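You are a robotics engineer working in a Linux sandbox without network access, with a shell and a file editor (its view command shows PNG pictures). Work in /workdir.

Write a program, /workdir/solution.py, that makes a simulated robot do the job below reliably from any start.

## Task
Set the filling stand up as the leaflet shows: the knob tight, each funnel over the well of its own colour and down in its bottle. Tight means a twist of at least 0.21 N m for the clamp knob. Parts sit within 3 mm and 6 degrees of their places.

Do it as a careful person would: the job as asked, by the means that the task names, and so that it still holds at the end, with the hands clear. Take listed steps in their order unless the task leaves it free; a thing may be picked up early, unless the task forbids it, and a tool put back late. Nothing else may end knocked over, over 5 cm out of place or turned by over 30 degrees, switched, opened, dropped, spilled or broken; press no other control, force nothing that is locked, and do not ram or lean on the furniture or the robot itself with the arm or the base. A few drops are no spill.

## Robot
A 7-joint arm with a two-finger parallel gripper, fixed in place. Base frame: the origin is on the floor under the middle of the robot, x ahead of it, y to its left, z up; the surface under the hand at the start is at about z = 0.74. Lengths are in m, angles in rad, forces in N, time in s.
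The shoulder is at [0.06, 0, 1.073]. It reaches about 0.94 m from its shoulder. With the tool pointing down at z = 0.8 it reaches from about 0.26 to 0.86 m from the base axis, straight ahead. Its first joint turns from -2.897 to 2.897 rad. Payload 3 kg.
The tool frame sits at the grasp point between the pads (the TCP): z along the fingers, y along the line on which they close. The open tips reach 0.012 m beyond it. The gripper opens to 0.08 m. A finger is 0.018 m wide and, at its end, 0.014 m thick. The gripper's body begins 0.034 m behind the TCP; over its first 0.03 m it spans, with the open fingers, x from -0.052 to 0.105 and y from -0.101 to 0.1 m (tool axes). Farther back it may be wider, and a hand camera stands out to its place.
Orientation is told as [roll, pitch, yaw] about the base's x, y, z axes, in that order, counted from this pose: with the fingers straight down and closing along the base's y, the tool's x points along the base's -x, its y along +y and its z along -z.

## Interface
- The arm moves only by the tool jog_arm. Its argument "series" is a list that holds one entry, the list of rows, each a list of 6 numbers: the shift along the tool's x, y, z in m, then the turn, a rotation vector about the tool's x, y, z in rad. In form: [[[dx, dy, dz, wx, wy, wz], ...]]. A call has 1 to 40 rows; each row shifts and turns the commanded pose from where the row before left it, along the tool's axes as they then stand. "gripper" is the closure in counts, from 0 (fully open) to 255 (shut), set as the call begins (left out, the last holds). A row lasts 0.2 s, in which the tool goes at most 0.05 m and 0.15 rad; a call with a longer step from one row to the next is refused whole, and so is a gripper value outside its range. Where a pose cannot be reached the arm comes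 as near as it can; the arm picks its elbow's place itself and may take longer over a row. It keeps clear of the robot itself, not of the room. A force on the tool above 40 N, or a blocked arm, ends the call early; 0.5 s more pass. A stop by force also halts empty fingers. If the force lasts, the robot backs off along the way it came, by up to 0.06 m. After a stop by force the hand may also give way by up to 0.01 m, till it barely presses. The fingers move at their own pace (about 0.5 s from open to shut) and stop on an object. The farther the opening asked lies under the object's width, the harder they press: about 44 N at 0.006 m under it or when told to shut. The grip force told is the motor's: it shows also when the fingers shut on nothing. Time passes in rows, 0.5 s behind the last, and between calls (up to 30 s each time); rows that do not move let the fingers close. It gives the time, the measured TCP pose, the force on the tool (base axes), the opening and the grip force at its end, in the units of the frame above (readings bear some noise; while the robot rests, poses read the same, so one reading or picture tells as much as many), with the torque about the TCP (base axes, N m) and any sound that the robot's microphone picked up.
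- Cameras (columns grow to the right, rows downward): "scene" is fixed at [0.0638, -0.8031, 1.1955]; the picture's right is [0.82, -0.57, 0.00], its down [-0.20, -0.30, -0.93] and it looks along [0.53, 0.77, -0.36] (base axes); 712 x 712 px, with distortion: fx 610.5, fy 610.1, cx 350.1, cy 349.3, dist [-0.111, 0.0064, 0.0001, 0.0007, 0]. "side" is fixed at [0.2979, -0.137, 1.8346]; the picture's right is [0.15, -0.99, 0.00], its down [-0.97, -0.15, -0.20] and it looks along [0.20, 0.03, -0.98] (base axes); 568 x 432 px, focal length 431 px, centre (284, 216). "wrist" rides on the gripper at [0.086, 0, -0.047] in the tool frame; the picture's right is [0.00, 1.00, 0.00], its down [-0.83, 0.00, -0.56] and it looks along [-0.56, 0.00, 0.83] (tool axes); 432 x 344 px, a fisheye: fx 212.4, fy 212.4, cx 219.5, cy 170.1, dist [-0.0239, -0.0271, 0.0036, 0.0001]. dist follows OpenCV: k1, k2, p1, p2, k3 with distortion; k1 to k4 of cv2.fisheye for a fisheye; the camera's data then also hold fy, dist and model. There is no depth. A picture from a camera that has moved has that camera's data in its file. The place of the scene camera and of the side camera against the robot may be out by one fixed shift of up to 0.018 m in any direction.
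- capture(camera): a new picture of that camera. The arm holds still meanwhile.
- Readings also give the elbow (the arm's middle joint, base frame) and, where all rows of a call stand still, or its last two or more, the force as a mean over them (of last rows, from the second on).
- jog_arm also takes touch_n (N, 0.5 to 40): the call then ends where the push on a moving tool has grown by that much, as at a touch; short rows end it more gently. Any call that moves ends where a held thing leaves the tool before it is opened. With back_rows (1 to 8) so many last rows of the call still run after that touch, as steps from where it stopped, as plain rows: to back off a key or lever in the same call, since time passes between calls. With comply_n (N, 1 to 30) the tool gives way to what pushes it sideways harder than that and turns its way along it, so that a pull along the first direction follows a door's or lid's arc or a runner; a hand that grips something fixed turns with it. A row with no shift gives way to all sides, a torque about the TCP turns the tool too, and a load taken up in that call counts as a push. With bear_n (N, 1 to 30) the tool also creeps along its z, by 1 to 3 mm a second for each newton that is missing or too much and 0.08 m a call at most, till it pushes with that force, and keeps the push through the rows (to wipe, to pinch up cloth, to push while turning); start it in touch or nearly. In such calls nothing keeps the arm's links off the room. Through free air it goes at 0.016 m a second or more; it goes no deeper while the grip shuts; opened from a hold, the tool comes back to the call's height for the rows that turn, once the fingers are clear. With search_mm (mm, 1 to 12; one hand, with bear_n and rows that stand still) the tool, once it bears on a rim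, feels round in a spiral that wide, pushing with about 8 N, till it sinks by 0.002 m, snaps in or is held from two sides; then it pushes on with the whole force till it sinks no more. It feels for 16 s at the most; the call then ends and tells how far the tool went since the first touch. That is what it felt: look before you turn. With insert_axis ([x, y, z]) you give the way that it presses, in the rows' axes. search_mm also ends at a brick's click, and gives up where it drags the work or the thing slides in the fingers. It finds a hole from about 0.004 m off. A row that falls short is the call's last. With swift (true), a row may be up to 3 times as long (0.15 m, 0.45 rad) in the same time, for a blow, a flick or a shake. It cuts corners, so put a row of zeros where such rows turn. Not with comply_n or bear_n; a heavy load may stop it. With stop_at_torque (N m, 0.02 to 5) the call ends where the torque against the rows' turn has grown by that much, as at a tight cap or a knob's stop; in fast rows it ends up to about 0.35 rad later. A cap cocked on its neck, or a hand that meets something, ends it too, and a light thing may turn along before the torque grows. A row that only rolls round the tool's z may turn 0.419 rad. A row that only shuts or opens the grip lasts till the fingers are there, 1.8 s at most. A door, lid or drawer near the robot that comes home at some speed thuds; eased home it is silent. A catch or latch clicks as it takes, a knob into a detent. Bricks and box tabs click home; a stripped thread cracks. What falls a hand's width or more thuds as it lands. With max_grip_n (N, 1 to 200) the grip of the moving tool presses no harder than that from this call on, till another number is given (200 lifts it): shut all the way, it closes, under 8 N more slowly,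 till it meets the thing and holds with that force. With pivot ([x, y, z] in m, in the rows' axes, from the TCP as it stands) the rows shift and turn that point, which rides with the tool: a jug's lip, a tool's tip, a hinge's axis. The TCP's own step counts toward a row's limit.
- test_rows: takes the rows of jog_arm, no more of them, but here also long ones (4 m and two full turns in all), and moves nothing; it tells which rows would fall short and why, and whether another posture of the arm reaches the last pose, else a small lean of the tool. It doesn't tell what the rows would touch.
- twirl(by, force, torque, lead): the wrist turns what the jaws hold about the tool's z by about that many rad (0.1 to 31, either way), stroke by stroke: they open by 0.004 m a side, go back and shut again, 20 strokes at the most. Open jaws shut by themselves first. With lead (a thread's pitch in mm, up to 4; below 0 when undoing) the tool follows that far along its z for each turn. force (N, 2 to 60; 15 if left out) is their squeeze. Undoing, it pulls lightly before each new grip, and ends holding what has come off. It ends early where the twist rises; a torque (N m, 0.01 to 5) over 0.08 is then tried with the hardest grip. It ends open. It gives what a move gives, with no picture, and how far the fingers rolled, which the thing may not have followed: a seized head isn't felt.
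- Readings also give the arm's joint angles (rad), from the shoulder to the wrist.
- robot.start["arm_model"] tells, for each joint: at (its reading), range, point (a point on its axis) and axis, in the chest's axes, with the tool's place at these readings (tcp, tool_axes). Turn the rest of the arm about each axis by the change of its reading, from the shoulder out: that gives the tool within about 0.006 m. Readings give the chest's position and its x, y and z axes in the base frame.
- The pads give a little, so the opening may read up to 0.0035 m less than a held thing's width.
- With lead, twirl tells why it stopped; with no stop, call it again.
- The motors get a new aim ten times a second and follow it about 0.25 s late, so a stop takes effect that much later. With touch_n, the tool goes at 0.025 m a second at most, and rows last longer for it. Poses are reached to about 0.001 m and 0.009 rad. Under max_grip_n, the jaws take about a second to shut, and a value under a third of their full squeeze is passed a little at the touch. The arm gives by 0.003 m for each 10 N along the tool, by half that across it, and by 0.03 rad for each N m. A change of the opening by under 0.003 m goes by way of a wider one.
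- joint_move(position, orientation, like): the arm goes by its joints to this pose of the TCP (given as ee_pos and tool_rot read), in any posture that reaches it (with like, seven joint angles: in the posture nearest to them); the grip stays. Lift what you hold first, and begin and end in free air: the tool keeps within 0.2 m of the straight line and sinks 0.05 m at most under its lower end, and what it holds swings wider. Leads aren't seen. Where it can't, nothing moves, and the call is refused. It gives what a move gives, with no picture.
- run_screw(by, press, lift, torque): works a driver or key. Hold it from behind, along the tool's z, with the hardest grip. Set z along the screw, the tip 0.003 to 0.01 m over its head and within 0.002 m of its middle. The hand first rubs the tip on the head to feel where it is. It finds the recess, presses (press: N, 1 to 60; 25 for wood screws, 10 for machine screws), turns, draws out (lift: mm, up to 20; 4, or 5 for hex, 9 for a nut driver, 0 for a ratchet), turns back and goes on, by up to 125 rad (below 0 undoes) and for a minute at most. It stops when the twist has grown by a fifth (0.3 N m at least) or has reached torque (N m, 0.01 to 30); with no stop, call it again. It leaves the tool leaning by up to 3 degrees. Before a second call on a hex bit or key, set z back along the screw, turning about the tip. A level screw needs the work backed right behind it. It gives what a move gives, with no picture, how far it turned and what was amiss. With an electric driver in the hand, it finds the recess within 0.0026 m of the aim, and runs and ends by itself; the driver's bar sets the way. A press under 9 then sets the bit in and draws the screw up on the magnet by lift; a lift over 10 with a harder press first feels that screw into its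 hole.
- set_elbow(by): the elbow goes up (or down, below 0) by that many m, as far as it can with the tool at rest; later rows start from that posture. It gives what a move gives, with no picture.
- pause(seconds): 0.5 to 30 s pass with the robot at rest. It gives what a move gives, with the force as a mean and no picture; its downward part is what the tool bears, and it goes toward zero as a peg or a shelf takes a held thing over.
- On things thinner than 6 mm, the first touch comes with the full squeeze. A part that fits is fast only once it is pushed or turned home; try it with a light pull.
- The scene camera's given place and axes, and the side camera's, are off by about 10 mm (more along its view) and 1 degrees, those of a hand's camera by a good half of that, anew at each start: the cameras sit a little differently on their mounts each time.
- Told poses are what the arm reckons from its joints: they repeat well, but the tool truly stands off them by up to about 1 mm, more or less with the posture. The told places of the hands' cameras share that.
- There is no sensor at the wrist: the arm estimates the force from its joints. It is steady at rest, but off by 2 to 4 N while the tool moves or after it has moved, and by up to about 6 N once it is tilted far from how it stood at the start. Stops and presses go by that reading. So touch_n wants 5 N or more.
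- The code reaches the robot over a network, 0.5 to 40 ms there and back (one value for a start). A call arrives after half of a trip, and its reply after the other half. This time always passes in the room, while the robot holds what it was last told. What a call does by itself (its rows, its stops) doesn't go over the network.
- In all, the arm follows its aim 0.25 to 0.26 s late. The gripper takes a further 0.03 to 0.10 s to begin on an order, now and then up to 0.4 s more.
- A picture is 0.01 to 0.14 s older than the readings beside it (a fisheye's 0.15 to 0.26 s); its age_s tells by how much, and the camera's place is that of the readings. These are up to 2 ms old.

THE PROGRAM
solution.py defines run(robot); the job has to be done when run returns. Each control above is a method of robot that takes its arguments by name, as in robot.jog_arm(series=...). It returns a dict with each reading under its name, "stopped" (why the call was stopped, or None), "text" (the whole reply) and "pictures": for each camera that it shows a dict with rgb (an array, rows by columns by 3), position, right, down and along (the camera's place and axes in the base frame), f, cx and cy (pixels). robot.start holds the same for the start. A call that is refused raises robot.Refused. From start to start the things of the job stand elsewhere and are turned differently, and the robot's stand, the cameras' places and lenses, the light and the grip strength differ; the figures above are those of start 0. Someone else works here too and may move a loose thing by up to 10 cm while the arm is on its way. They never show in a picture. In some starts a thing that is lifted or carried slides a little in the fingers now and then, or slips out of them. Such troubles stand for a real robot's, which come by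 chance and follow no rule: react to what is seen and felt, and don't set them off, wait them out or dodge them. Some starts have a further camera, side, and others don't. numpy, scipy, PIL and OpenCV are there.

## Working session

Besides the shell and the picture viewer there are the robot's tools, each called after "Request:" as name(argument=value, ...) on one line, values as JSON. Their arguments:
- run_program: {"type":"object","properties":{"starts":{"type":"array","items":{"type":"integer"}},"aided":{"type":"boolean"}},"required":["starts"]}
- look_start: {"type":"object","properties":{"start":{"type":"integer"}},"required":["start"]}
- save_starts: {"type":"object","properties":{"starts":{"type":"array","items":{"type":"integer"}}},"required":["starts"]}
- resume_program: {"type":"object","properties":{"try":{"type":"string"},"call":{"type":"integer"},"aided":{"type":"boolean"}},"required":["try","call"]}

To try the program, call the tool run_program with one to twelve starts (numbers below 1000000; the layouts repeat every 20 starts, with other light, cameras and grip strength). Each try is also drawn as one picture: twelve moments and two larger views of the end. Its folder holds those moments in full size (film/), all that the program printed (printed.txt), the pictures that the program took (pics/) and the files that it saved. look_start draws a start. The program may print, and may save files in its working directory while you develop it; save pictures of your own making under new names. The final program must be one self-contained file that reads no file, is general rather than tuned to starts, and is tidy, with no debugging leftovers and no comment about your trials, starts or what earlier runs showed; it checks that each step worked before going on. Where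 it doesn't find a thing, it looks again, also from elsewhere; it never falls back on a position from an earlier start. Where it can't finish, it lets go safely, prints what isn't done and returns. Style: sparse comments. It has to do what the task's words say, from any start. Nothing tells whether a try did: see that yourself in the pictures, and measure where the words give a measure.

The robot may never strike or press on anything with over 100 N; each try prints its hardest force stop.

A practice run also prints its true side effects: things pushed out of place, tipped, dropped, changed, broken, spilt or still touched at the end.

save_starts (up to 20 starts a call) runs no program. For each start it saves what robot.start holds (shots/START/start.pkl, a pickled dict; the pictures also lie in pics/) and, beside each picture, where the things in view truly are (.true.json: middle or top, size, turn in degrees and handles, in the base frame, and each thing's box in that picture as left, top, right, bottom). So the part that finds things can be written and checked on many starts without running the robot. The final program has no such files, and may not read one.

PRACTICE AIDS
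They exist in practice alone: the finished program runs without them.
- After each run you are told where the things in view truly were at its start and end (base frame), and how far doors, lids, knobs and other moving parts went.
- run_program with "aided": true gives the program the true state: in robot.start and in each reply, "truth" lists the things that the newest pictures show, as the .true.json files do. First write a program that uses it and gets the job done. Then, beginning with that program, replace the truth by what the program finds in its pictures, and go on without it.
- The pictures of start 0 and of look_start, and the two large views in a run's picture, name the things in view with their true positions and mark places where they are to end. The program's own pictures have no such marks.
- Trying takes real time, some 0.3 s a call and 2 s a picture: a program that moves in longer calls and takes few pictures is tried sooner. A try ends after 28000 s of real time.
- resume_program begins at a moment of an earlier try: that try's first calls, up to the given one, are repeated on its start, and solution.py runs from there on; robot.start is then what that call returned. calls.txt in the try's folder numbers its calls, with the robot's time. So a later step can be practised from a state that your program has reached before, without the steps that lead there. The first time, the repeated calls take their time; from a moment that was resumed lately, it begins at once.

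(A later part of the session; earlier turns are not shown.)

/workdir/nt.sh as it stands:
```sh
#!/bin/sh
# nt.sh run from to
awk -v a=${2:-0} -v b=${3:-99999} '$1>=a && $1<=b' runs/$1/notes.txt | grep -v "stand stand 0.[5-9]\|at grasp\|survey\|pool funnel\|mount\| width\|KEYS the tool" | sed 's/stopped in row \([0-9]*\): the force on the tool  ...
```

```bash
cd /workdir && ./nt.sh 028_start139 | tail -40; cat src/j_plan.py
```

```text
240 approach bridge 0.85 at[0.309 0.548 0.765] t0.0; 0.8584 0.9872 (0.2mm 0.1deg)
243 approach bridge 0.87 at[0.308 0.548 0.765] t0.0; 0.8238 0.9973 (0.4mm 0.0deg)
251 held bridge 0.718 0.7375 0.01947 [0.52 0.34 0.5] (0.8mm 0.2deg)
255 held bridge 0.5593 0.7862 0.227 [0.58 0.69 1.88] (2.1mm 0.2deg)
259 held bridge 0.5417 0.7905 0.2362 [0.57 0.7 1.89] (2.1mm 0.2deg)
262 held bridge 0.7153 0.7829 0.06755 [-0.04 0.68 -0.04] (0.7mm 0.0deg)
266 held bridge 0.7169 0.7857 0.06629 [-0.03 0.69 -0.03] (0.7mm 0.0deg)
267 over bridge 0.83 at[0.54 0.453 0.966] t0.3; [0.2 -0.2 34.31]
268 down -0.0002871 [0.4 -0.1 1.1] touch 22
281 confirm bridge 0.69 at[0.54 0.453 0.932] t0.0; (0.3mm 0.1deg)
281 sits bridge [-0.16 0.3 -0.13] 3.52e-06
294 confirm knob 0.65 at[0.405 0.344 0.749] t0.0; (21.0mm 177.2deg)
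294 plan 0.1189 0.0515 6.606 [0.5 0.19 17.94]
300 approach knob 0.63 at[0.405 0.344 0.749] t0.0; 0.5438 0.9901 (0.2mm 0.0deg)
303 approach knob 0.67 at[0.405 0.344 0.749] t0.0; 0.6734 0.9901 (0.3mm 0.0deg)
311 held knob 0.6873 0.6851 -0.002191 [-1.06 0.21 0.54] (1.3mm 0.6deg)
315 held knob 0.6321 0.6238 -0.008323 [0.41 0.1 -0.22] (0.4mm 0.3deg)
318 held knob 0.7291 0.7411 0.01197 [0.21 0.55 -0.24] (0.6mm 0.8deg)
319 over knob 0.65 at[0.54 0.454 0.971] t0.4; [-0.31 0.41 17.0]
320 down 0.004497 [-1.1 -0.6 2.5] touch 9
321 search -0.0007028 stopped in row 3: it sank and bears again or is held from two sides; 
333 confirm knob 0.69 at[0.54 0.453 0.953] t0.0; (1.6mm 0.0deg)
333 sits knob [-0.48 -0.31 -0.58] 3.52e-06
338 twirl None 19.2 0.9541 2.072
339 twirl None 15.36 0.9513 1.761
340 twirl the twist at the wrist rose to the torque asked for 3.77 0.9509 -1.279
352 wind 0.2017 0.0301 -1.119
353 wind 0.2917 0.0301 -1.063
354 wind 0.4217 0.0304 -1.005
355 wind 0.4017 0.0308 -0.948
356 wind 0.3517 0.0311 -0.888
368 confirm knob 0.56 at[0.54 0.453 0.946] t0.0; (0.2mm 0.0deg)
380 recheck cup 0.1395
380 pool cup 0.26 at[0.797 0.115 0.755] t9.4; cup 0.14 at[0.768 0.098 0.758] t11.4; cup 0.10 at[0.818 -0.008 0.757] t7.9; cup 0.06 at[0.843 0.14 0.754
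380 pool cup 0.26 at[0.797 0.115 0.755] t9.4; cup 0.15 at[0.853 0.101 0.763] t161.7; cup 0.14 at[0.768 0.098 0.758] t11.4; cup 0.10 at[0.831 0.042 0.7
380 pool cup 0.26 at[0.797 0.115 0.755] t9.4; cup 0.22 at[0.794 0.123 0.766] t82.3; cup 0.16 at[0.985 0.127 0.778] t77.5; cup 0.15 at[0.853 0.101 0.76
380 find again cup 0.18
380 confirm funnel 0.61 at[0.887 0.337 0.763] t73.1; (3.3mm 1.6deg)
380 PRINT Stopped because the funnel can't be grasped. Not done: funnel cup
381 PRINT cpu 71 calls 381 t 717


def grasps_across(width, lo, hi, leans, floor=-99, ceiling=999, balance=None, slide=0, final=True):
    """Many grasps across the stretch from lo to hi of a part's axis (mm, degrees); the pads keep
    between floor and ceiling. Gives their tool poses in the part's frame, widths, flaws and `final`."""
    rng, n = np.random.default_rng(0), 16000
    plain = np.meshgrid(np.arange(-135, 136, 15), np.arange(0, 360, 15), np.linspace(lo - 5, hi + 5, 11), [0], [0])
    wild = (rng.uniform(-150, 150, n), rng.uniform(0, 360, n), rng.uniform(lo - 9, hi + 9, n),
            rng.uniform(-8, 8, n), rng.uniform(-slide, slide, n))
    lean, turn, h, x, along = (np.r_[a.ravel(), b] for a, b in zip(plain, wild))
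    c, s = np.cos(np.radians(lean)), np.sin(np.radians(lean))
    t = np.linspace(lo, hi, hi - lo + 1)[:, None] - h
    u, w = x * c + t * s, x * s - t * c
    overlap = ((np.abs(u) <= 6) & (w >= -6) & (w <= 9)).sum(0)
    below, above = np.where(c > 0, 12, -9) * c + 9 * np.abs(s), np.where(c > 0, 9, -12) * c + 9 * np.abs(s)
    k = (overlap > 3) & (h - below > floor) & (h + above < ceiling) & (np.abs(lean) >= leans[0]) & (np.abs(lean) <= leans[1])
    flaw = np.maximum(1 - overlap / 10, 0) + 0.04 * np.abs(x) + 0.008 * np.abs(along)
    flaw += 0.003 * np.abs(h - (lo + hi) / 2) if balance is None else 0.015 * np.abs(h - balance)
    tools = frame(rot_z(np.radians(np.round(turn / 180) * 180 if slide else turn))) @ \
        frame(rot_y(np.radians(lean)) @ TOOL_DOWN, np.c_[x + along, 0 * x, h] / 1000)
    return tools[k], np.full(k.sum(), width / 1000), flaw[k], np.full(k.sum(), final)


def grasps_along(lo, hi, radius):
    """Makeshift grasps that pinch a rim along the part's axis, between the heights lo and hi (mm)."""
    turn, flip = (a.ravel() for a in np.meshgrid(np.radians(np.arange(0, 360, 5)), [0, np.pi]))
    inward = frame([[0, 0, -1], [-1, 0, 0], [0, 1, 0]], np.array([radius, 0, (lo + hi) / 2]) / 1000)
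    tools = frame(rot_z(turn)) @ inward @ frame(rot_z(flip))
    return tools, np.full(len(tools), (hi - lo) / 1000), np.ones(len(tools)), np.zeros(len(tools), bool)


RIM = (54, 80)
GRASPS = {name: [np.concatenate(column) for column in zip(*bands)] for name, bands in {
    "bottle": [grasps_across(26, 129, 154, (0, 100), floor=128),
               grasps_across(49, 6, 106, (40, 140), balance=70, final=False)],
    "bridge": [grasps_across(52, 0, 10, (0, 50), slide=50)],
    "knob": [grasps_across(31, 6, 18, (0, 110), floor=0), grasps_across(31, 6, 18, (110, 150), final=False)],
    "funnel": [grasps_across(58, *RIM, (0, 150)),
               grasps_across(11, 2, 28, (40, 150), ceiling=30, balance=55, final=False), grasps_along(*RIM, 32.5)],
    "cup": [grasps_across(54.6, 21, 33, (0, 150), floor=21.5),
            grasps_across(49.6, 3, 17, (110, 150), ceiling=17.3, final=False)]}.items()}
ARM_SPAN = 0.7194
RESTS = {"bottle": (0, SIDE), "bridge": (0,), "knob": (0,), "funnel": (1.27,), "cup": (0, 1.3)}


def clasps(part, grasps, widths):
    """Whether the shut hand meets the part with its pads alone."""
    hand = hand_balls(widths)
    return (part.shape.sdf(apply(grasps, hand[..., :3])) - hand[..., 3]).min(-1) > -0.0012


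def lean_cost(tools):
    lean = np.arccos(np.clip(-tools[..., 2, 2], -1, 1))
    return np.where(lean < 1.7, 0.3 * lean + 0.4 * lean ** 2, np.inf)


def squared(part, pose, heading):
    """The same pose of a turned part, with its x axis in the upright plane through its axis."""
    if part.name == "bridge":
        return pose
    axis = pose[:3, 2]
    y = unit(np.cross(axis, rot_z(heading)[:, 0] if abs(axis[2]) > 0.999 else UP))
    return frame(np.c_[np.cross(y, axis), y, axis], pose[:3, 3])


def centred(part, grip):
    """The part's pose in the tool's frame, once the pads have squared it up between them."""
    a = grip[:3, 1] if part.name == "bridge" else grip[:3, 2]
    endwise = abs(a[1]) > 0.7
    b = np.array([0, np.sign(a[1]), 0]) if endwise else unit(a * [1, 0, 1])
    height = np.mean(RIM) / 1000 if endwise and part.name == "funnel" else np.clip(inv(grip)[2, 3], 0, part.shape.hi[2])
    pivot = apply(grip, height * UP[None])[0]
    return nudge(grip, pivot, np.r_[0, -pivot[1], 0, rotvec(turn_between(a, b))])


def novel(stance, tried, angle, height):
    """Notes the stance's grasp among those tried, unless one of them is alike in lean and in height."""
    G = stance.grasp
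    mark = np.array([np.arctan2(G[2, 0], -G[2, 2]) / angle, G[2, 3] / height])
    if any(norm(mark - m) < 1 for m in tried):
        return False
    tried.append(mark)
    return True


class Stance:
    """The tool at a part that lies at `pose`, the shifts by which it leaves, and the posture at their end."""

    def __init__(self, cost, pose, tool, way, q, width, opening):
        self.cost, self.pose, self.tool, self.way, self.q = cost, pose, tool, way, q
        self.width, self.opening, self.grasp, self.entered = width, opening, inv(pose) @ tool, False


class Goal:
    """Where a part is to go: down into a seat from `rise` over it, or just onto the table."""

    def __init__(self, pose, rise=None, fixture=()):
        self.pose, self.rise, self.fixture = pose, rise, fixture


class Planner:
    def __init__(self, kin, scene):
        self.kin, self.scene = kin, scene
        p, a = kin.point, kin.axis
        wrist = np.array([(0, -0.005), (0, 0.04), (0, 0.08), (-0.06, 0.08), (-0.11, 0.06), (-0.16, 0.025)])
        self.links = [(3, np.array([p[3], p[4] - 0.34 * a[4], p[4] - 0.27 * a[4], p[4] - 0.2 * a[4]]), 0.065),
                      (4, p[4] + wrist @ a[4:6], 0.054),
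                      (5, kin.tool[:3, 3] - np.outer([0.2, 0.24], kin.tool[:3, 2]), 0.05)]

    def heading(self, P):
        return np.arctan2(P[..., 1] - self.kin.shoulder[1], P[..., 0] - self.kin.shoulder[0])

    def postures(self, tools, swivel=0.0):
        q = np.tile([0, 0.3, 0, 1.9, 0, 0.9, 0.0], (len(tools), 1))
        q[:, 0], q[:, 2] = self.heading(tools[:, :3, 3] - 0.2 * tools[:, :3, 2]) - 0.6 * swivel, swivel
        R = np.swapaxes(self.kin.fk(q)[:, :3, :3], 1, 2) @ tools[:, :3, :3]
        middle = (self.kin.lo[6] + self.kin.hi[6]) / 2
        q[:, 6] = middle + wrap(np.arctan2(R[:, 1, 0] - R[:, 0, 1], R[:, 0, 0] + R[:, 1, 1]) - middle)
        return self.kin.ik(tools, q, margin=0.1)

    @staticmethod
    def stretch(elbow):
        return np.where(elbow > 0.58, 2 * np.maximum(1.15 - elbow, 0) ** 2, np.inf)

    def reach_left(self, tools):
        """How much farther the arm could reach than to these tool poses, from the lengths of its links alone."""
        d = tools[:, :3, 3] - 0.207 * tools[:, :3, 2] - self.kin.shoulder
        axial = (d * tools[:, :3, 2]).sum(1)
        return ARM_SPAN - np.hypot(axial, np.sqrt(np.maximum((d * d).sum(1) - axial ** 2, 0)) - 0.088)

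    def least_stretch(self, tools):
        return self.stretch(0.467 + 2 * np.arccos(np.minimum(1 - self.reach_left(tools) / ARM_SPAN, 1)))

    def strain(self, q):
        room = np.minimum(q - self.kin.lo, self.kin.hi - q)
        return 6 * (np.maximum(0.4 - room, 0) ** 2).sum(-1) + self.stretch(q[..., 3])

    def link_gap(self, q, skip=()):
        chain = self.kin.chain(q)
        P = np.concatenate([apply(chain[k], points) for k, points, _ in self.links], -2)
        radii = np.concatenate([np.full(len(points), r) for _, points, r in self.links])
        return self.scene.clearance(P, radii, skip)

    def gap(self, q, load, skip=()):
        return np.minimum(self.link_gap(q, skip), self.scene.gap(self.kin.fk(q), load, skip))

    def hand_gap(self, part, pose, tools, openings):
        """The hand's room towards the part itself, and towards everything else."""
        hand = hand_balls(openings)
        P = apply(tools, hand[..., :3])
        return (part.at(pose).sdf(P) - hand[..., 3]).min(-1), self.scene.clearance(P, hand[..., 3], [part], 0.015)

    def openings(self, part, pose, tools, widths):
        """How far the fingers can open at each tool pose, and a price for tight quarters."""
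        cost, opening = np.full(len(tools), np.inf), np.zeros(len(tools))
        k = np.flatnonzero(self.scene.gap(tools, PALM[PALM[:, 3] > 0.013], [part], 0.002) > 0.0015)
        for spare, price in ((0.009, 0.5), (0.014, 0.2), (0.022, 0)):
            k = k[np.minimum(*self.hand_gap(part, pose, tools[k], widths[k] + spare)) > 0.0015]
            room, raised = (self.hand_gap(part, pose, shifted(tools[k], z * UP), widths[k] + spare)[1] for z in (0, 0.012))
            tight = price + 1.6 * (1 - raised / 0.015) ** 2 + 150 * np.maximum(0.004 - room, 0)
            opening[k] = np.where(tight < cost[k], widths[k] + spare, opening[k])
            cost[k] = np.minimum(cost[k], tight)
        return cost, opening

    def stances(self, part, goal, tools, widths, prior, play=0.0):
        """The usable ones of the tool poses at the part, were it at the goal, with the cheapest first."""
        cost, opening = self.openings(part, goal.pose, tools, widths + play)
        cost += prior
        k = np.argsort(cost)[:np.isfinite(cost).sum()]
        k = np.r_[k[:30], k[30::len(k) // 30 + 1]]
        back = unit(UP - tools[:, :3, 2] + 1e-6)
        ways = np.stack([0 * back + 0.02 * UP, 0.02 * UP + 0.08 * back if goal.rise is None else 0 * back + goal.rise * UP], 1)
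        stops = [0 * back] + [ways[:, 0] + s * (ways[:, 1] - ways[:, 0]) for s in np.linspace(0, 1, 6)]
        load, skip = part_balls(part.shape, goal.pose), [part, *goal.fixture]
        sunk = min(0.002, self.scene.gap(np.eye(4), load, skip) - 0.001)
        for shifts in stops[1:]:
            k = k[np.minimum(*self.hand_gap(part, goal.pose, shifted(tools[k], shifts[k]), opening[k])) > 0.0015]
            k = k[self.scene.gap(frame(None, shifts[k]), load, skip, 0.01) > sunk]
        found = []
        for swivels in ((0,), (-1.3, -0.7, 0.7, 1.3)):
            i, swivel = np.repeat(k, len(swivels)), np.tile(swivels, len(k))
            q, ok = self.postures(tools[i], swivel)
            extra = np.zeros(len(i))
            for shifts in stops[::2]:
                i, q, extra, swivel = i[ok], q[ok], extra[ok], swivel[ok]
                q, ok = self.kin.ik(shifted(tools[i], shifts[i]), q, margin=0.08, steps=15)
                room = self.link_gap(q, [part])
                extra = np.maximum(extra, self.strain(q) + np.maximum(1 - room / 0.04, 0) + 0.3 * np.abs(swivel))
                ok &= (room > 0.01) & (extra < np.inf)
            found += [Stance(cost[j] + e, goal.pose, tools[j], ways[j], posture, widths[j], opening[j])
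                      for j, posture, e in zip(i[ok], q[ok], extra[ok])]
            if not len(k) or any(s.cost < cost[k].min() + 0.5 for s in found):
                break
        return sorted(found, key=lambda s: s.cost)

    def placing(self, part, goal, grasp, width):
        """The stances for bringing the part to the goal in this grasp, turned any way that makes no odds."""
        turns = frame(rot_z(np.radians(np.arange(0, 360, 180 if part.name == "bridge" else 10))))
        tools = squared(part, goal.pose, self.heading(goal.pose[:3, 3])) @ turns @ inv(centred(part, inv(grasp)))
        tools = tools[np.isfinite(lean_cost(tools) + self.least_stretch(tools))]
        return self.stances(part, goal, tools, np.full(len(tools), width), lean_cost(tools))

    def wiggled(self, part, pose, tools, widths, prior):
        """Stances near these grasps, shifted and skewed round by round towards more room and reach."""
        rng, limits = np.random.default_rng(0), np.array([0.002, 0.004, 0.002, 0.3, 0.12, 0.3])
        q, ok = self.postures(shifted(tools, 0.05 * unit(self.kin.shoulder - pose[:3, 3])))
        k, x, prior = np.flatnonzero(ok), np.zeros((ok.sum(), 6)), prior + np.minimum(self.strain(q), 2)
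        if not len(k):
            return []
        for scatter in 0.4 * 0.85 ** np.arange(14):
            x = np.clip(x + rng.normal(0, scatter, x.shape) * limits, -limits, limits)
            moved, skew = tools[k] @ frame(rot(x[:, 3:]), x[:, :3]), np.hypot(x[:, 3], x[:, 5])
            room = np.minimum(*self.hand_gap(part, pose, moved, widths[k] + 0.009 + 0.03 * skew))
            cost = prior[k] + 4 * skew + 100 * np.hypot(x[:, 0], x[:, 2])
            best = np.argsort(0.001 * cost - np.minimum(np.minimum(room, self.reach_left(moved) + 0.001), 0.005))[:60]
            k, x = k[best].repeat(10), x[best].repeat(10, 0)
        return self.stances(part, Goal(pose), moved[best], widths[k[::10]], cost[best], 0.03 * skew[best])

    def picks(self, part, pose, final, effort):
        """Yields a least cost and stances for taking the part up, batch by batch, the likeliest first."""
        grasps, widths, flaws, finals = GRASPS[part.name]
        tools = squared(part, pose, self.heading(pose[:3, 3])) @ grasps
        prior = flaws + lean_cost(tools)
        prior[apply(tools, hand_balls(0.03)[::7, :3])[..., 2].min(1) < self.scene.level + 0.002] = np.inf
        fit_for_use = prior + (np.where(finals, lean_cost(grasps), np.inf) if final else 0)
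        rank = fit_for_use + self.least_stretch(tools)
        for k in np.split(np.argsort(rank)[:np.isfinite(rank).sum()], [120, 500, 1400, 3000, 5500, 9000])[:effort]:
            k = k[clasps(part, grasps[k], widths[k])]
            if len(k):
                yield rank[k[0]], self.stances(part, Goal(pose), tools[k], widths[k], prior[k])
        for width in np.unique(widths) if effort > 6 else ():
            k = np.flatnonzero((widths == width) & (fit_for_use < np.inf) & (self.reach_left(tools) > -0.04))
            k = k[::len(k) // 1500 + 1]
            k = k[clasps(part, grasps[k], widths[k])]
            if len(k):
                yield 0, self.wiggled(part, pose, tools[k], widths[k], prior[k])

    def transfer(self, part, pose, goals, effort=7):
        """The cheapest way to one of the goals: (cost, stance for the pick, goal)."""
        best, tried = (np.inf, None, None), []
        for least, stances in self.picks(part, pose, True, effort):
            for pick in stances:
                if pick.cost + 0.15 < best[0] and len(tried) < 4 * effort and novel(pick, tried, 0.2, 0.004):
                    for goal in goals:
                        place = self.placing(part, goal, pick.grasp, pick.width)
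                        if place and pick.cost + place[0].cost < best[0]:
                            best = (pick.cost + place[0].cost, pick, goal)
            if best[0] < least + 0.7:
                break
        return best

    def free_spots(self, part, count):
        """Roomy places on the table within easy reach."""
        P = spread_over(self.scene.table, 0.02, 0.11)
        room = np.min([b.sdf(P + 0.01 * UP) - 0.06 * (b.name == "stand") for b in self.scene.bodies if b is not part], 0)
        far = norm(P[:, :2] - self.kin.shoulder[:2])
        score, spots = np.minimum(room, 0.15) - 0.4 * np.abs(far - 0.55) - 0.04 * norm(P - part.middle), []
        for k in np.argsort(-score):
            if room[k] > part.shape.reach and len(spots) < count and all(norm(P[k] - s) > 0.1 for s in spots):
                spots.append(P[k])
        return spots

    def rests(self, part):
        """Goals on free table, in the ways in which the part can lie, and in empty holders."""
        rests = []
        for tilt in (SIDE, SIDE + 0.25) if part.pose[2, 2] < -0.5 else RESTS[part.name]:
            yaws = np.radians(np.arange(0, 360 if tilt else 180 if part.name == "bridge" else 1, 45))
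            rests += [Goal(shifted(resting(part.shape, tilt, self.heading(p) + yaw), p + 0.002 * UP))
                      for p in self.free_spots(part, 2) for yaw in yaws]
        for board in self.scene.named("tube board") if part.name == "funnel" else ():
            for holder in board.shape.parts[1:]:
                pose = shifted(board.pose @ holder.pose, 0.01 * UP)
                if all(norm(f.pose[:2, 3] - pose[:2, 3]) > 0.05 for f in self.scene.named("funnel")):
                    rests.append(Goal(pose, 0.09, [board]))
        return rests

    def rest_for(self, part, grasp, width):
        """The handiest place to put the part down as it is held."""
        tilt = np.arccos(np.clip(part.pose[2, 2], -1, 1))
        makeshifts = [Goal(shifted(resting(part.shape, tilt, self.heading(p) + yaw), p + 0.002 * UP))
                      for p in self.free_spots(part, 3) for yaw in (0, SIDE, np.pi, -SIDE)]
        for rests in (self.rests(part), makeshifts):
            costs = [min([s.cost for s in self.placing(part, rest, grasp, width)] + [np.inf]) for rest in rests]
            if min(costs + [np.inf]) < np.inf:
                return rests[np.argmin(costs)]
        return None

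    def staging(self, part, goals):
        """The cheapest way to a free place on the table from which one of the goals can be reached."""
        best, tried, onward, rests = (np.inf, None, None), [], {}, self.rests(part)
        for least, stances in self.picks(part, part.pose, False, 7):
            for pick in stances:
                if pick.cost + 1.5 > best[0] or not novel(pick, tried, 0.25 if best[1] else 0.07, 0.02):
                    continue
                ways = [(s.cost, rest) for rest in rests for s in self.placing(part, rest, pick.grasp, pick.width)[:1]]
                for cost, rest in sorted(ways, key=lambda w: w[0])[:6]:
                    if rest not in onward and pick.cost + cost + 0.5 < best[0]:
                        changed = abs(rest.pose[2, 2] - part.pose[2, 2]) > 0.5
                        onward[rest] = min(self.transfer(part, rest.pose, goals, 2)[0], 8 - 2 * changed)
                    if pick.cost + cost + onward.get(rest, np.inf) < best[0]:
                        best = (pick.cost + cost + onward[rest], pick, rest)
            if best[0] < least + 2.5:
                break
        return best

    def route(self, start, goal, load, skip=()):
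        """Postures to go by; the room kept around the arm widens away from both ends."""
        ends = np.array([start, goal])
        tips, gaps = self.kin.fk(ends), np.minimum(self.gap(ends, load, skip), 0.02) - 0.003
        inward = -rot_z(self.heading(tips[:, :3, 3]))[:, :, 0]
        raised = [ends] + [self.kin.ik(shifted(tips, h * UP + r * inward), ends, 0.1)[0]
                           for h, r in ((0.07, 0), (0.14, 0), (0.15, 0.06), (0.26, 0.12))]
        routes = [[start] + [a[0]] * (a is not ends) + [b[1]] * (b is not ends) + [goal] for a in raised for b in raised]
        vias = np.random.default_rng(0).normal(ends.mean(0) - [0, 0.6, 0, 0, 0, 0, 0], 0.4, (40, 7))
        detours = [[start, raised[i % 5][0], np.clip(via, self.kin.lo + 0.2, self.kin.hi - 0.2), raised[i % 5][1], goal]
                   for i, via in enumerate(vias)]
        known = {}

        def clear(a, b, slope, most):
            key = a.tobytes() + b.tobytes()
            if key not in known:
                q = np.linspace(a, b, int(norm((b - a) * [1, 1, 0.7, 0.7, 0.4, 0.4, 0.2]) / 0.025) + 2)
                known[key] = self.gap(q, load, skip), norm(self.kin.fk(q)[:, None, :3, 3] - tips[:, :3, 3])
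            room, away = known[key]
            return (room >= np.minimum((gaps + slope * away).min(1), most)).all()

        def cost(way):
            """Short ways are best; what is carried had better stay low and over the table."""
            length = (norm(np.diff(way, axis=0)) + 0.1).sum() + 2 * sum(q[1] < -0.7 for q in way)
            if len(load) == len(HAND):
                return length
            P = apply(inv(self.scene.table.pose), self.kin.fk(np.linspace(way[:-1], way[1:], 6))[..., :3, 3].reshape(-1, 3))
            return length + 10 * P[:, 2].max() + 20 * max(0.12 + (np.abs(P[:, :2]) - self.scene.table.shape.hi[:2]).max(), 0)

        first = (routes, 0.35, 0.07) if len(load) == len(HAND) else (routes, 0.22, 0.045)
        for options, slope, most in (first, (routes, 0.1, 0.03), (routes + detours, 0.05, 0.02), (routes + detours, 0.02, 0.008)):
            for way in sorted(options, key=cost):
                if all(clear(a, b, slope, most) for a, b in zip(way, way[1:])):
                    return way[1:]
        return None

    def outlooks(self, body, distance, count, camera, q, load, held):
        """Postures from which the camera sees the body well, from different sides, and past what is held."""
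        options = [0, -0.35], np.radians(np.arange(0, 360, 30)), [0, 0.3], [1, 1.3], [-0.65, 0.65] if held else [0]
        lean, yaw, pitch, far, aside = (a.ravel() for a in np.meshgrid(*options))
        R = rot_z(self.heading(body.middle)) @ rot_y(lean) @ rot_z(yaw) @ rot_y(pitch) @ TOOL_DOWN
        along, skip = (R @ camera[:3, :3] @ rot_y(aside))[:, :, 2], [held]
        eyes = body.middle - distance * far[:, None] * along
        tools = frame(R, eyes - R @ camera[:3, 3])
        postures, ok = self.postures(tools)
        cost = np.where(ok & (self.gap(postures, load, skip) > 0.03), self.strain(postures), np.inf)
        cost += 2 * (far - 1) + 3 * np.maximum(along[:, 2] + 0.75, 0)
        P, others = apply(body.pose, body.shape.skin(body.shape.reach / 2.5)), self.scene.near(body, 0.1)
        for k in np.flatnonzero(cost < np.inf):
            hidden = [b.hides(eyes[k], P, -0.001) for b in others if b not in skip and not b.shape.clear]
            cost[k] += 2 * np.any(hidden, 0).mean() if hidden else 0
        chosen, taken = [], []
        for _ in range(count):
            alike = sum(2.5 * np.exp(-(norm(along - d) / 0.55) ** 2) for d in taken)
            total = cost + alike + 0.15 * norm(postures - (chosen[-1] if chosen else q))
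            k = np.argmin(total)
            if total[k] < np.inf:
                chosen.append(postures[k])
                taken.append(along[k])
        return chosen
```

View /workdir/runs/028_start139/film.png

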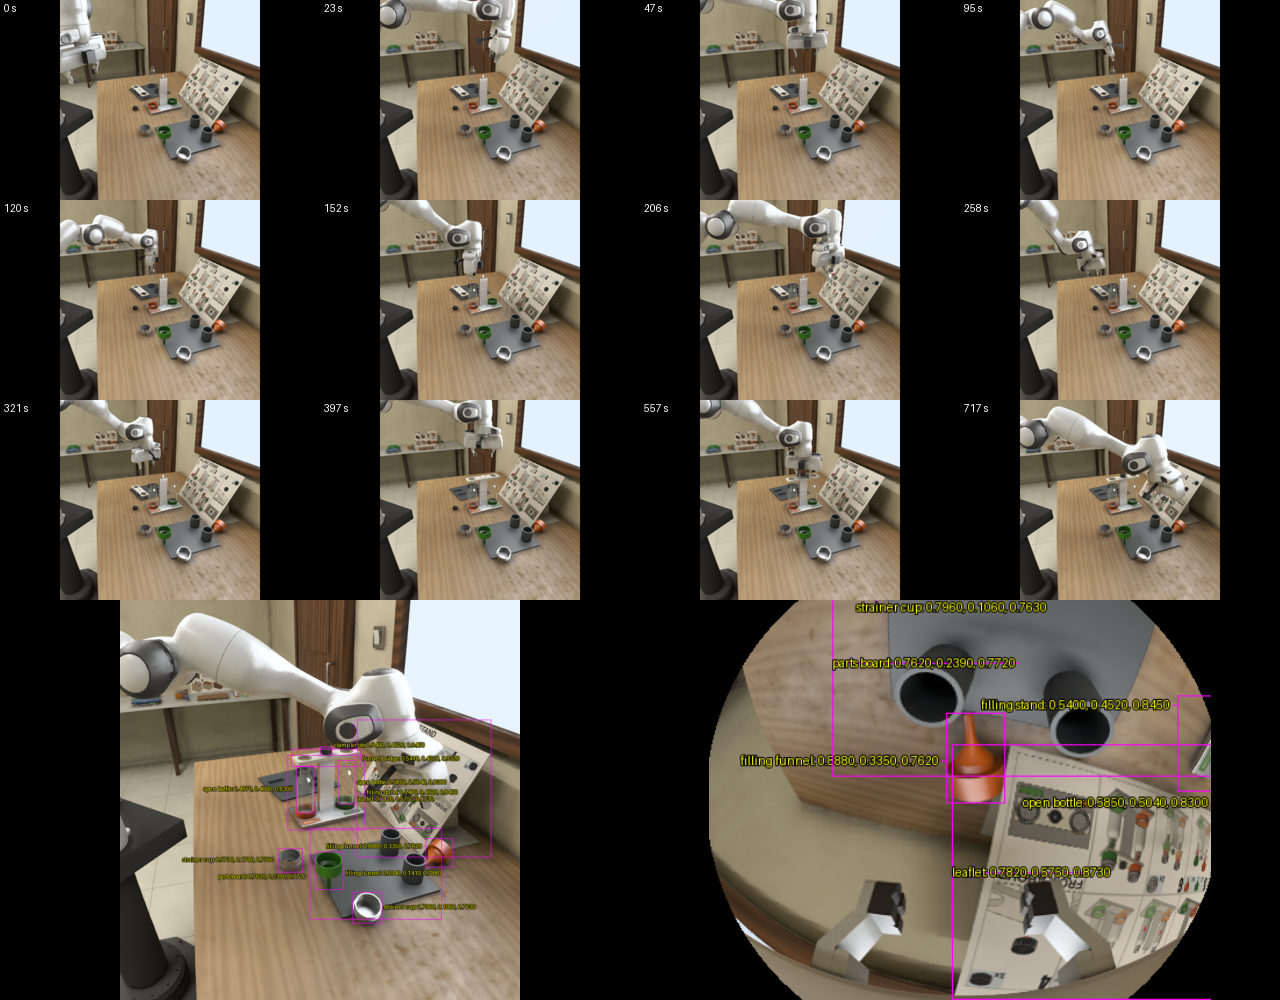

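```bash
cd /workdir && export OMP_NUM_THREADS=1 OPENBLAS_NUM_THREADS=1 && cat replay.py t67.py; cat src/l_look.py
```

```text
"""replay.py RUN N : replays the run's own solution.py on its log up to call N; saves runs/RUN/state_N.pkl"""
import sys,pickle,os,cv2,numpy as np,types
class Halt(BaseException): pass
class R:
    class Refused(Exception): pass
    def __init__(s,D,n): s.D=D; s.start=D['start']; s.i=0; s.n=n
    def __getattr__(s,name):
        def call(**kw):
            if s.i>=min(s.n,len(s.D['log'])): raise Halt
            nm,k,r=s.D['log'][s.i]; s.i+=1
            assert nm==name,(s.i,nm,name)
            if isinstance(r,str): raise s.Refused(r)
            r=dict(r); r['pictures']={c:dict(p,rgb=cv2.imdecode(p['rgb'],1)) for c,p in r['pictures'].items()}
            return r
        return call
def dump(job,D):
    B=job.scene.bodies
    return dict(start=D['start'],mount=job.arm.mount,state=job.arm.state,table=(job.scene.table.pose,job.scene.table.shape.hi),
        bodies=[(b.name,b.pose,b.score,b.tint,b in job.fitted) for b in B],held=B.index(job.held) if job.held else None,grip=job.grip)
if __name__=='__main__':
    run,n=sys.argv[1],int(sys.argv[2]); d='/workdir/runs/'+run
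    D=pickle.load(open(d+'/log.pkl','rb')); os.makedirs('/tmp/rp',exist_ok=True); os.chdir('/tmp/rp')
    M=types.ModuleType('M'); exec(open(d+'/solution.py').read(),M.__dict__)
    job=M.Job(R(D,n))
    try: job.run()
    except (Halt,M.Lost) as e: print('halt',repr(e))
    pickle.dump(dump(job,D),open(d+'/state_%d.pkl'%n,'wb'))
from dev import *
def plan(job,part,seats):
    P=job.planner; goals=[job.goal(part,s) for s in seats]; t=time.time()
    cost,stance,goal=P.transfer(part,part.pose,goals); c0=cost
    if cost>3: cost,stance,goal=min((cost-1,stance,goal),P.staging(part,goals),key=lambda p:p[0])
    print('direct %.2f cost %.2f'%(c0,cost),'%.0fs'%(time.time()-t))
    if stance:
        print('  pick %.2f'%stance.cost,'w',stance.width,'op %.4f'%stance.opening,'rise',goal.rise,'gaps',np.ravel(P.hand_gap(part,part.pose,stance.tool[None],np.array([stance.opening])))*1000,'q',stance.q.round(2),'reach',P.reach_left(stance.tool[None])); print(stance.grasp)
for run,n in (('027_start119',305),('024_start59',400)):
    job=restore(run,n); part=[f for f in job.scene.named('funnel') if f.pose[2,2]<0.9][0]
    plan(job,part,[frame(None,(-WELL_X,0,0.143))])
job=restore('027_start100',224); plan(job,job.scene.named('knob')[0],[frame(None,(0,0,0.2047))])


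WANTED = {"stand": 1, "tube board": 1, "bridge": 1, "ring board": 1, "funnel": 2, "cup": 2, "knob": 1, "bottle": 2}
# Survey views: bearing from the workplace, reach, height, pitch and yaw of the hand.
SWEEPS = ([(a, 0.48, 1.10, 0.25, 0) for a in (-0.76, -0.38, 0, 0.38, 0.76)] +
          [(a, 0.69, 1.07, 0.2, 0) for a in (0.7, 0.35, 0, -0.35, -0.7)] +
          [(a, 0.66, 1.08, 0, 1.7) for a in (-0.6, -0.05)] + [(a, 0.66, 1.08, 0, -1.7) for a in (0.6, 0.05)],
          [(a, 0.73, 1.07, 0.15, 1.1) for a in (-1, -0.55, -0.1, 0.35)] +
          [(a, 0.73, 1.07, 0.15, -1.1) for a in (1, 0.55, 0.1, -0.35)] +
          [(a, 0.5, 1.07, 0.1, -2.2) for a in (-0.8, -0.25, 0.25, 0.8)])


def merged(base, riders):
    """The body together with the opaque ones of the riders."""
    pieces = list(base.shape.parts)
    for body in riders:
        for piece in map(copy.copy, () if body.shape.clear else body.shape.parts):
            piece.pose = inv(base.pose) @ body.pose @ piece.pose
            pieces.append(piece)
    return Body(base.name, Shape(*pieces), base.pose)


def on_table(body):
    return body.at(shifted(body.pose, UP * (TABLE_LEVEL - body.pose[2, 3])))


def slid(part, canvases, proof):
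    """The held part's pose in the tool's frame, if each picture favours another than the supposed one by `proof`."""
    part, y = Body(part.name, HELD_BOTTLE if part.shape.clear else part.shape, part.pose), np.array([0, 1.0, 0])
    ways = np.vstack([freedom((0.001, 0.0002, 0.001)), 0.012 * np.r_[np.cross(y, part.middle), y]])
    kept = search(part, canvases, 0.4 * ways, tries=80, rounds=2)
    fits = [fit(part, canvases, wide * ways, tries=300, rounds=5) for wide in (1.5, 5)]
    if max(b.score for b in fits) < KINDS[part.name].sure + 0.1:
        swung = [part.at(frame(rot(a * y)) @ part.pose) for a in (-0.8, -0.6, -0.4, -0.2, 0.2, 0.4, 0.6, 0.8)]
        fits += [fit(b, canvases, 5 * ways, tries=300, rounds=5) for b in swung]
    body = max(fits, key=lambda b: b.score - (5 if part.shape.clear else 15) * min(norm(b.middle - part.middle), 0.016))
    gain = min(support(body, [v]) - support(kept, [v]) for v in canvases)
    note("held", part.name, support(kept, canvases), body.score, gain, (body.middle - part.middle) * 1000, gap(body.pose, part.pose))
    return centred(part, body.pose) if gain > proof + 0.03 * part.shape.clear and body.score > KINDS[part.name].sure else None


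class Lookout:
    """Knows where things are, and moves the camera to keep that knowledge fresh."""

    def __init__(self, robot):
        self.arm, self.scene, self.planner, self.stand = Arm(robot), None, None, None
        self.held, self.grip, self.felt, self.fitted = None, None, None, []
        scene = View(robot.start["pictures"]["scene"])
        aim = scene.on_level(scene.c, TABLE_LEVEL + 0.11) - self.arm.kin.shoulder
        self.bearing = np.arctan2(aim[1], aim[0])

    def load(self):
        hand = hand_balls(self.arm.opening)
        return hand if self.held is None else np.vstack([hand, part_balls(self.held.shape, self.grip)])

    def travel(self, q):
        route = self.planner.route(self.arm.q, q, self.load(), [self.held])
        if route is None:
            raise Mishap("no free way")
        for posture in route:
            self.arm.swing(posture)

    def look(self):
        view = self.arm.look()
        if self.held is not None:
            self.held.pose = self.arm.pose @ self.grip
            view.hand = merged(view.hand, [self.held])
        return view

    def others(self, body, distance=np.inf):
        return [b for b in self.scene.near(body, distance) if b is not self.held]

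    def sweep(self, stations):
        views, planner = [], self.planner or Planner(self.arm.kin, None)
        for bearing, reach, height, pitch, yaw in stations:
            turn = rot_z(self.bearing + bearing)
            tool = frame(turn @ rot_y(pitch) @ rot_z(yaw) @ TOOL_DOWN,
                         self.arm.kin.shoulder * [1, 1, 0] + turn @ [reach, 0, height])
            q, ok = planner.postures(tool[None])
            if ok[0] and (self.planner is None or self.planner.gap(q, self.load(), [self.held])[0] > 0.02):
                (self.arm.swing if self.planner is None else self.travel)(q[0])
                views.append(self.look())
        return views

    def survey(self):
        self.arm.slide(shifted(self.arm.pose, UP * max(0.01, 1.1 - self.arm.pose[2, 3])), gripper=0)
        views = []
        for stations in SWEEPS:
            views += self.sweep(stations)
            if self.scene is None:
                self.furnish(views)
            if self.stand is None and self.scene is not None and self.gather(views, ["stand"]):
                self.stand = self.scene.named("stand")[0]
                self.tune([(on_table(self.stand), views)])
            if self.stand is not None and self.gather(views, WANTED):
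                break
        if self.stand is None:
            raise Mishap("the stand wasn't found")
        note("survey", *self.scene.bodies[2:])
        before, close = on_table(self.stand), self.locate_stand()
        self.tune([(before, views), (on_table(self.stand), close)])

    def furnish(self, views):
        """Calibrates the camera, and sets the scene up with the leaflet and the table."""
        self.arm.mount, cloud = calibrate(views)
        for v in views:
            v.remount(self.arm.mount)
        leaflet = find_leaflet(cloud)
        if leaflet is not None:
            leaflet = fit(leaflet, views, freedom((0.015, 0.002, 0), (0, 0, 0.005), leaflet.pose[:3, :3]))
            table = find_table(Finder(views, [leaflet]).canvases, leaflet)
            self.scene = Scene(table, self.arm.kin.shoulder)
            self.scene.bodies += [leaflet, Body("prop", PROP, leaflet.pose)]
            self.planner = Planner(self.arm.kin, self.scene)

    def tune(self, sightings):
        self.arm.mount = trim(self.arm.mount, sightings)
        self.stand.pose = sightings[-1][0].pose
        note("mount", self.arm.mount[:3, 3] * 1000, self.stand)

    def gather(self, views, names):
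        """Adds the things of these kinds that the scene still lacks; true if then none is missing."""
        finder = Finder(views, self.others(self.scene.table), self.scene.table)
        for name in names:
            lacking = WANTED[name] - len(self.scene.named(name))
            if lacking:
                self.scene.bodies += finder.find(name, spread_over(self.scene.table, 0.094, 0.1), lacking)
        return all(len(self.scene.named(name)) == WANTED[name] for name in names)

    def inspect(self, body, distance, count):
        camera = self.arm.told_camera @ self.arm.mount
        views = []
        for q in self.planner.outlooks(body, distance, count, camera, self.arm.q, self.load(), self.held):
            self.travel(q)
            views.append(self.look())
        return views

    def move(self, body, pose):
        for rider in self.fitted if body is self.stand else ():
            rider.pose = pose @ np.linalg.solve(body.pose, rider.pose)
        body.pose = pose

    def find_again(self, body, views, distance):
        """Finds a thing that is no longer at its place, within that distance of it."""
        centres = spread_over(self.scene.table, 0.094, 0.08)
        centres = centres[norm(centres[:, :2] - body.middle[:2]) < distance]
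        known = [b for b in self.others(body) if body is not self.stand or b not in self.fitted]
        finder = Finder(views, known, self.scene.table)
        found = [b for b in finder.find(body.name, centres, 1 + bool(body.tint)) if b.tint * body.tint >= 0]
        note("find again", body.name, distance, *found)
        if found:
            self.move(body, found[0].pose)
        return bool(found)

    def hunt(self, body):
        """Yields each time that the thing may be where the scene has it, searching ever wider in between."""
        if body.score:
            yield
            below = body.at(frame(None, np.r_[body.middle[:2], TABLE_LEVEL] - body.shape.middle * [1, 1, 0]))
            if self.find_again(body, self.inspect(below, 0.33, 4), 0.22):
                yield
        views = []
        for stations in SWEEPS:
            views += self.sweep(stations)
            if self.find_again(body, views, np.inf):
                yield

    def recheck(self, target, views):
        """Follows up the things around the target that these views should show, but don't."""
        for body in self.others(target, 0.2):
            if body.name in KINDS and body not in self.fitted and not (body is self.stand and self.fit_stand(views, 0.002)):
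                near, others = facing(views, body.middle, 3), self.others(body, 0.15)
                if near and shown(body, near, others) > 0.6:
                    score = refine(body, near, leeway(body, 0.002, 0.02), others, (2.5, 1.5, 1.0)).score
                    note("recheck", body.name, score) if score < KINDS[body.name].least else None
                    if score < 0.55 * KINDS[body.name].least:
                        self.find_again(body, views, 0.18)

    def confirm(self, part, views):
        """Fits the part in close views; false if it isn't there."""
        best = Finder(views, table=self.scene.table).pin(part, self.others(part, 0.12), part is self.felt)
        note("confirm", best, gap(best.pose, part.pose))
        felt = part is self.felt and norm(best.middle - part.middle) < 0.008
        if best.score < KINDS[part.name].sure * (0.4 if felt else 1) or best.tint * part.tint < 0:
            return False
        part.pose, part.score = best.pose, best.score
        return True

    def locate(self, part):
        """Pins the part down in close views, and gives those."""
        for _ in self.hunt(part):
            views = self.inspect(part, 0.19 + 0.3 * part.shape.reach, 3)
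            if views:
                self.recheck(part, views)
                if self.confirm(part, views):
                    return views
        raise Lost(f"the {part.name} wasn't found")

    def fit_stand(self, views, shift):
        """Fits the stand in the views; false if they don't show it at its place."""
        others = [b for b in self.others(self.stand, 0.1) if b not in self.fitted]
        body = merged(self.stand, self.fitted)
        if shown(body, views, others) < 0.2:
            return False
        body = fit(body, views, freedom((shift, shift, 0.0003), (0, 0, 6 * shift)), others, tries=160, rounds=3)
        note("stand", body, gap(body.pose, self.stand.pose))
        if body.score > KINDS["stand"].least:
            self.move(self.stand, body.pose)
        return body.score > KINDS["stand"].least

    def locate_stand(self):
        for _ in self.hunt(self.stand):
            views = self.inspect(self.stand, 0.28, 3)
            if self.fit_stand(views, 0.003):
                return views
        raise Lost("the stand wasn't found")

    def in_hand(self, view):
        """The picture in the tool's frame, without the edges of the things behind the held part."""
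        canvas = view.fresh(self.arm.hand())
        for body in self.others(self.held, 0.25):
            canvas.wipe(body, [self.held])
        canvas.pose = self.arm.told_camera @ self.arm.mount
        canvas.eye, canvas.hand = canvas.pose[:3, 3], canvas.hand.at(np.eye(4))
        return canvas

    def fit_held(self, view, proof):
        """Follows a part that has slid or swung between the pads, if a second picture bears that out."""
        arm, canvases = self.arm, [self.in_hand(view)]
        if slid(self.held.at(self.grip), canvases, proof) is None:
            return
        tool = arm.pose
        arm.slide(shifted(tool, 0.025 * UP), touch_n=9)
        canvases.append(self.in_hand(self.look()))
        arm.slide(tool, touch_n=9)
        grip = slid(self.held.at(self.grip), canvases, proof)
        if grip is not None:
            # Glass doesn't show how far it has slid along its axis; that is left to touch.
            along = (inv(grip) - inv(self.grip))[2, 3] * self.held.shape.clear
            self.grip = grip @ frame(None, along * UP)
        self.held.pose = arm.pose @ self.grip
```

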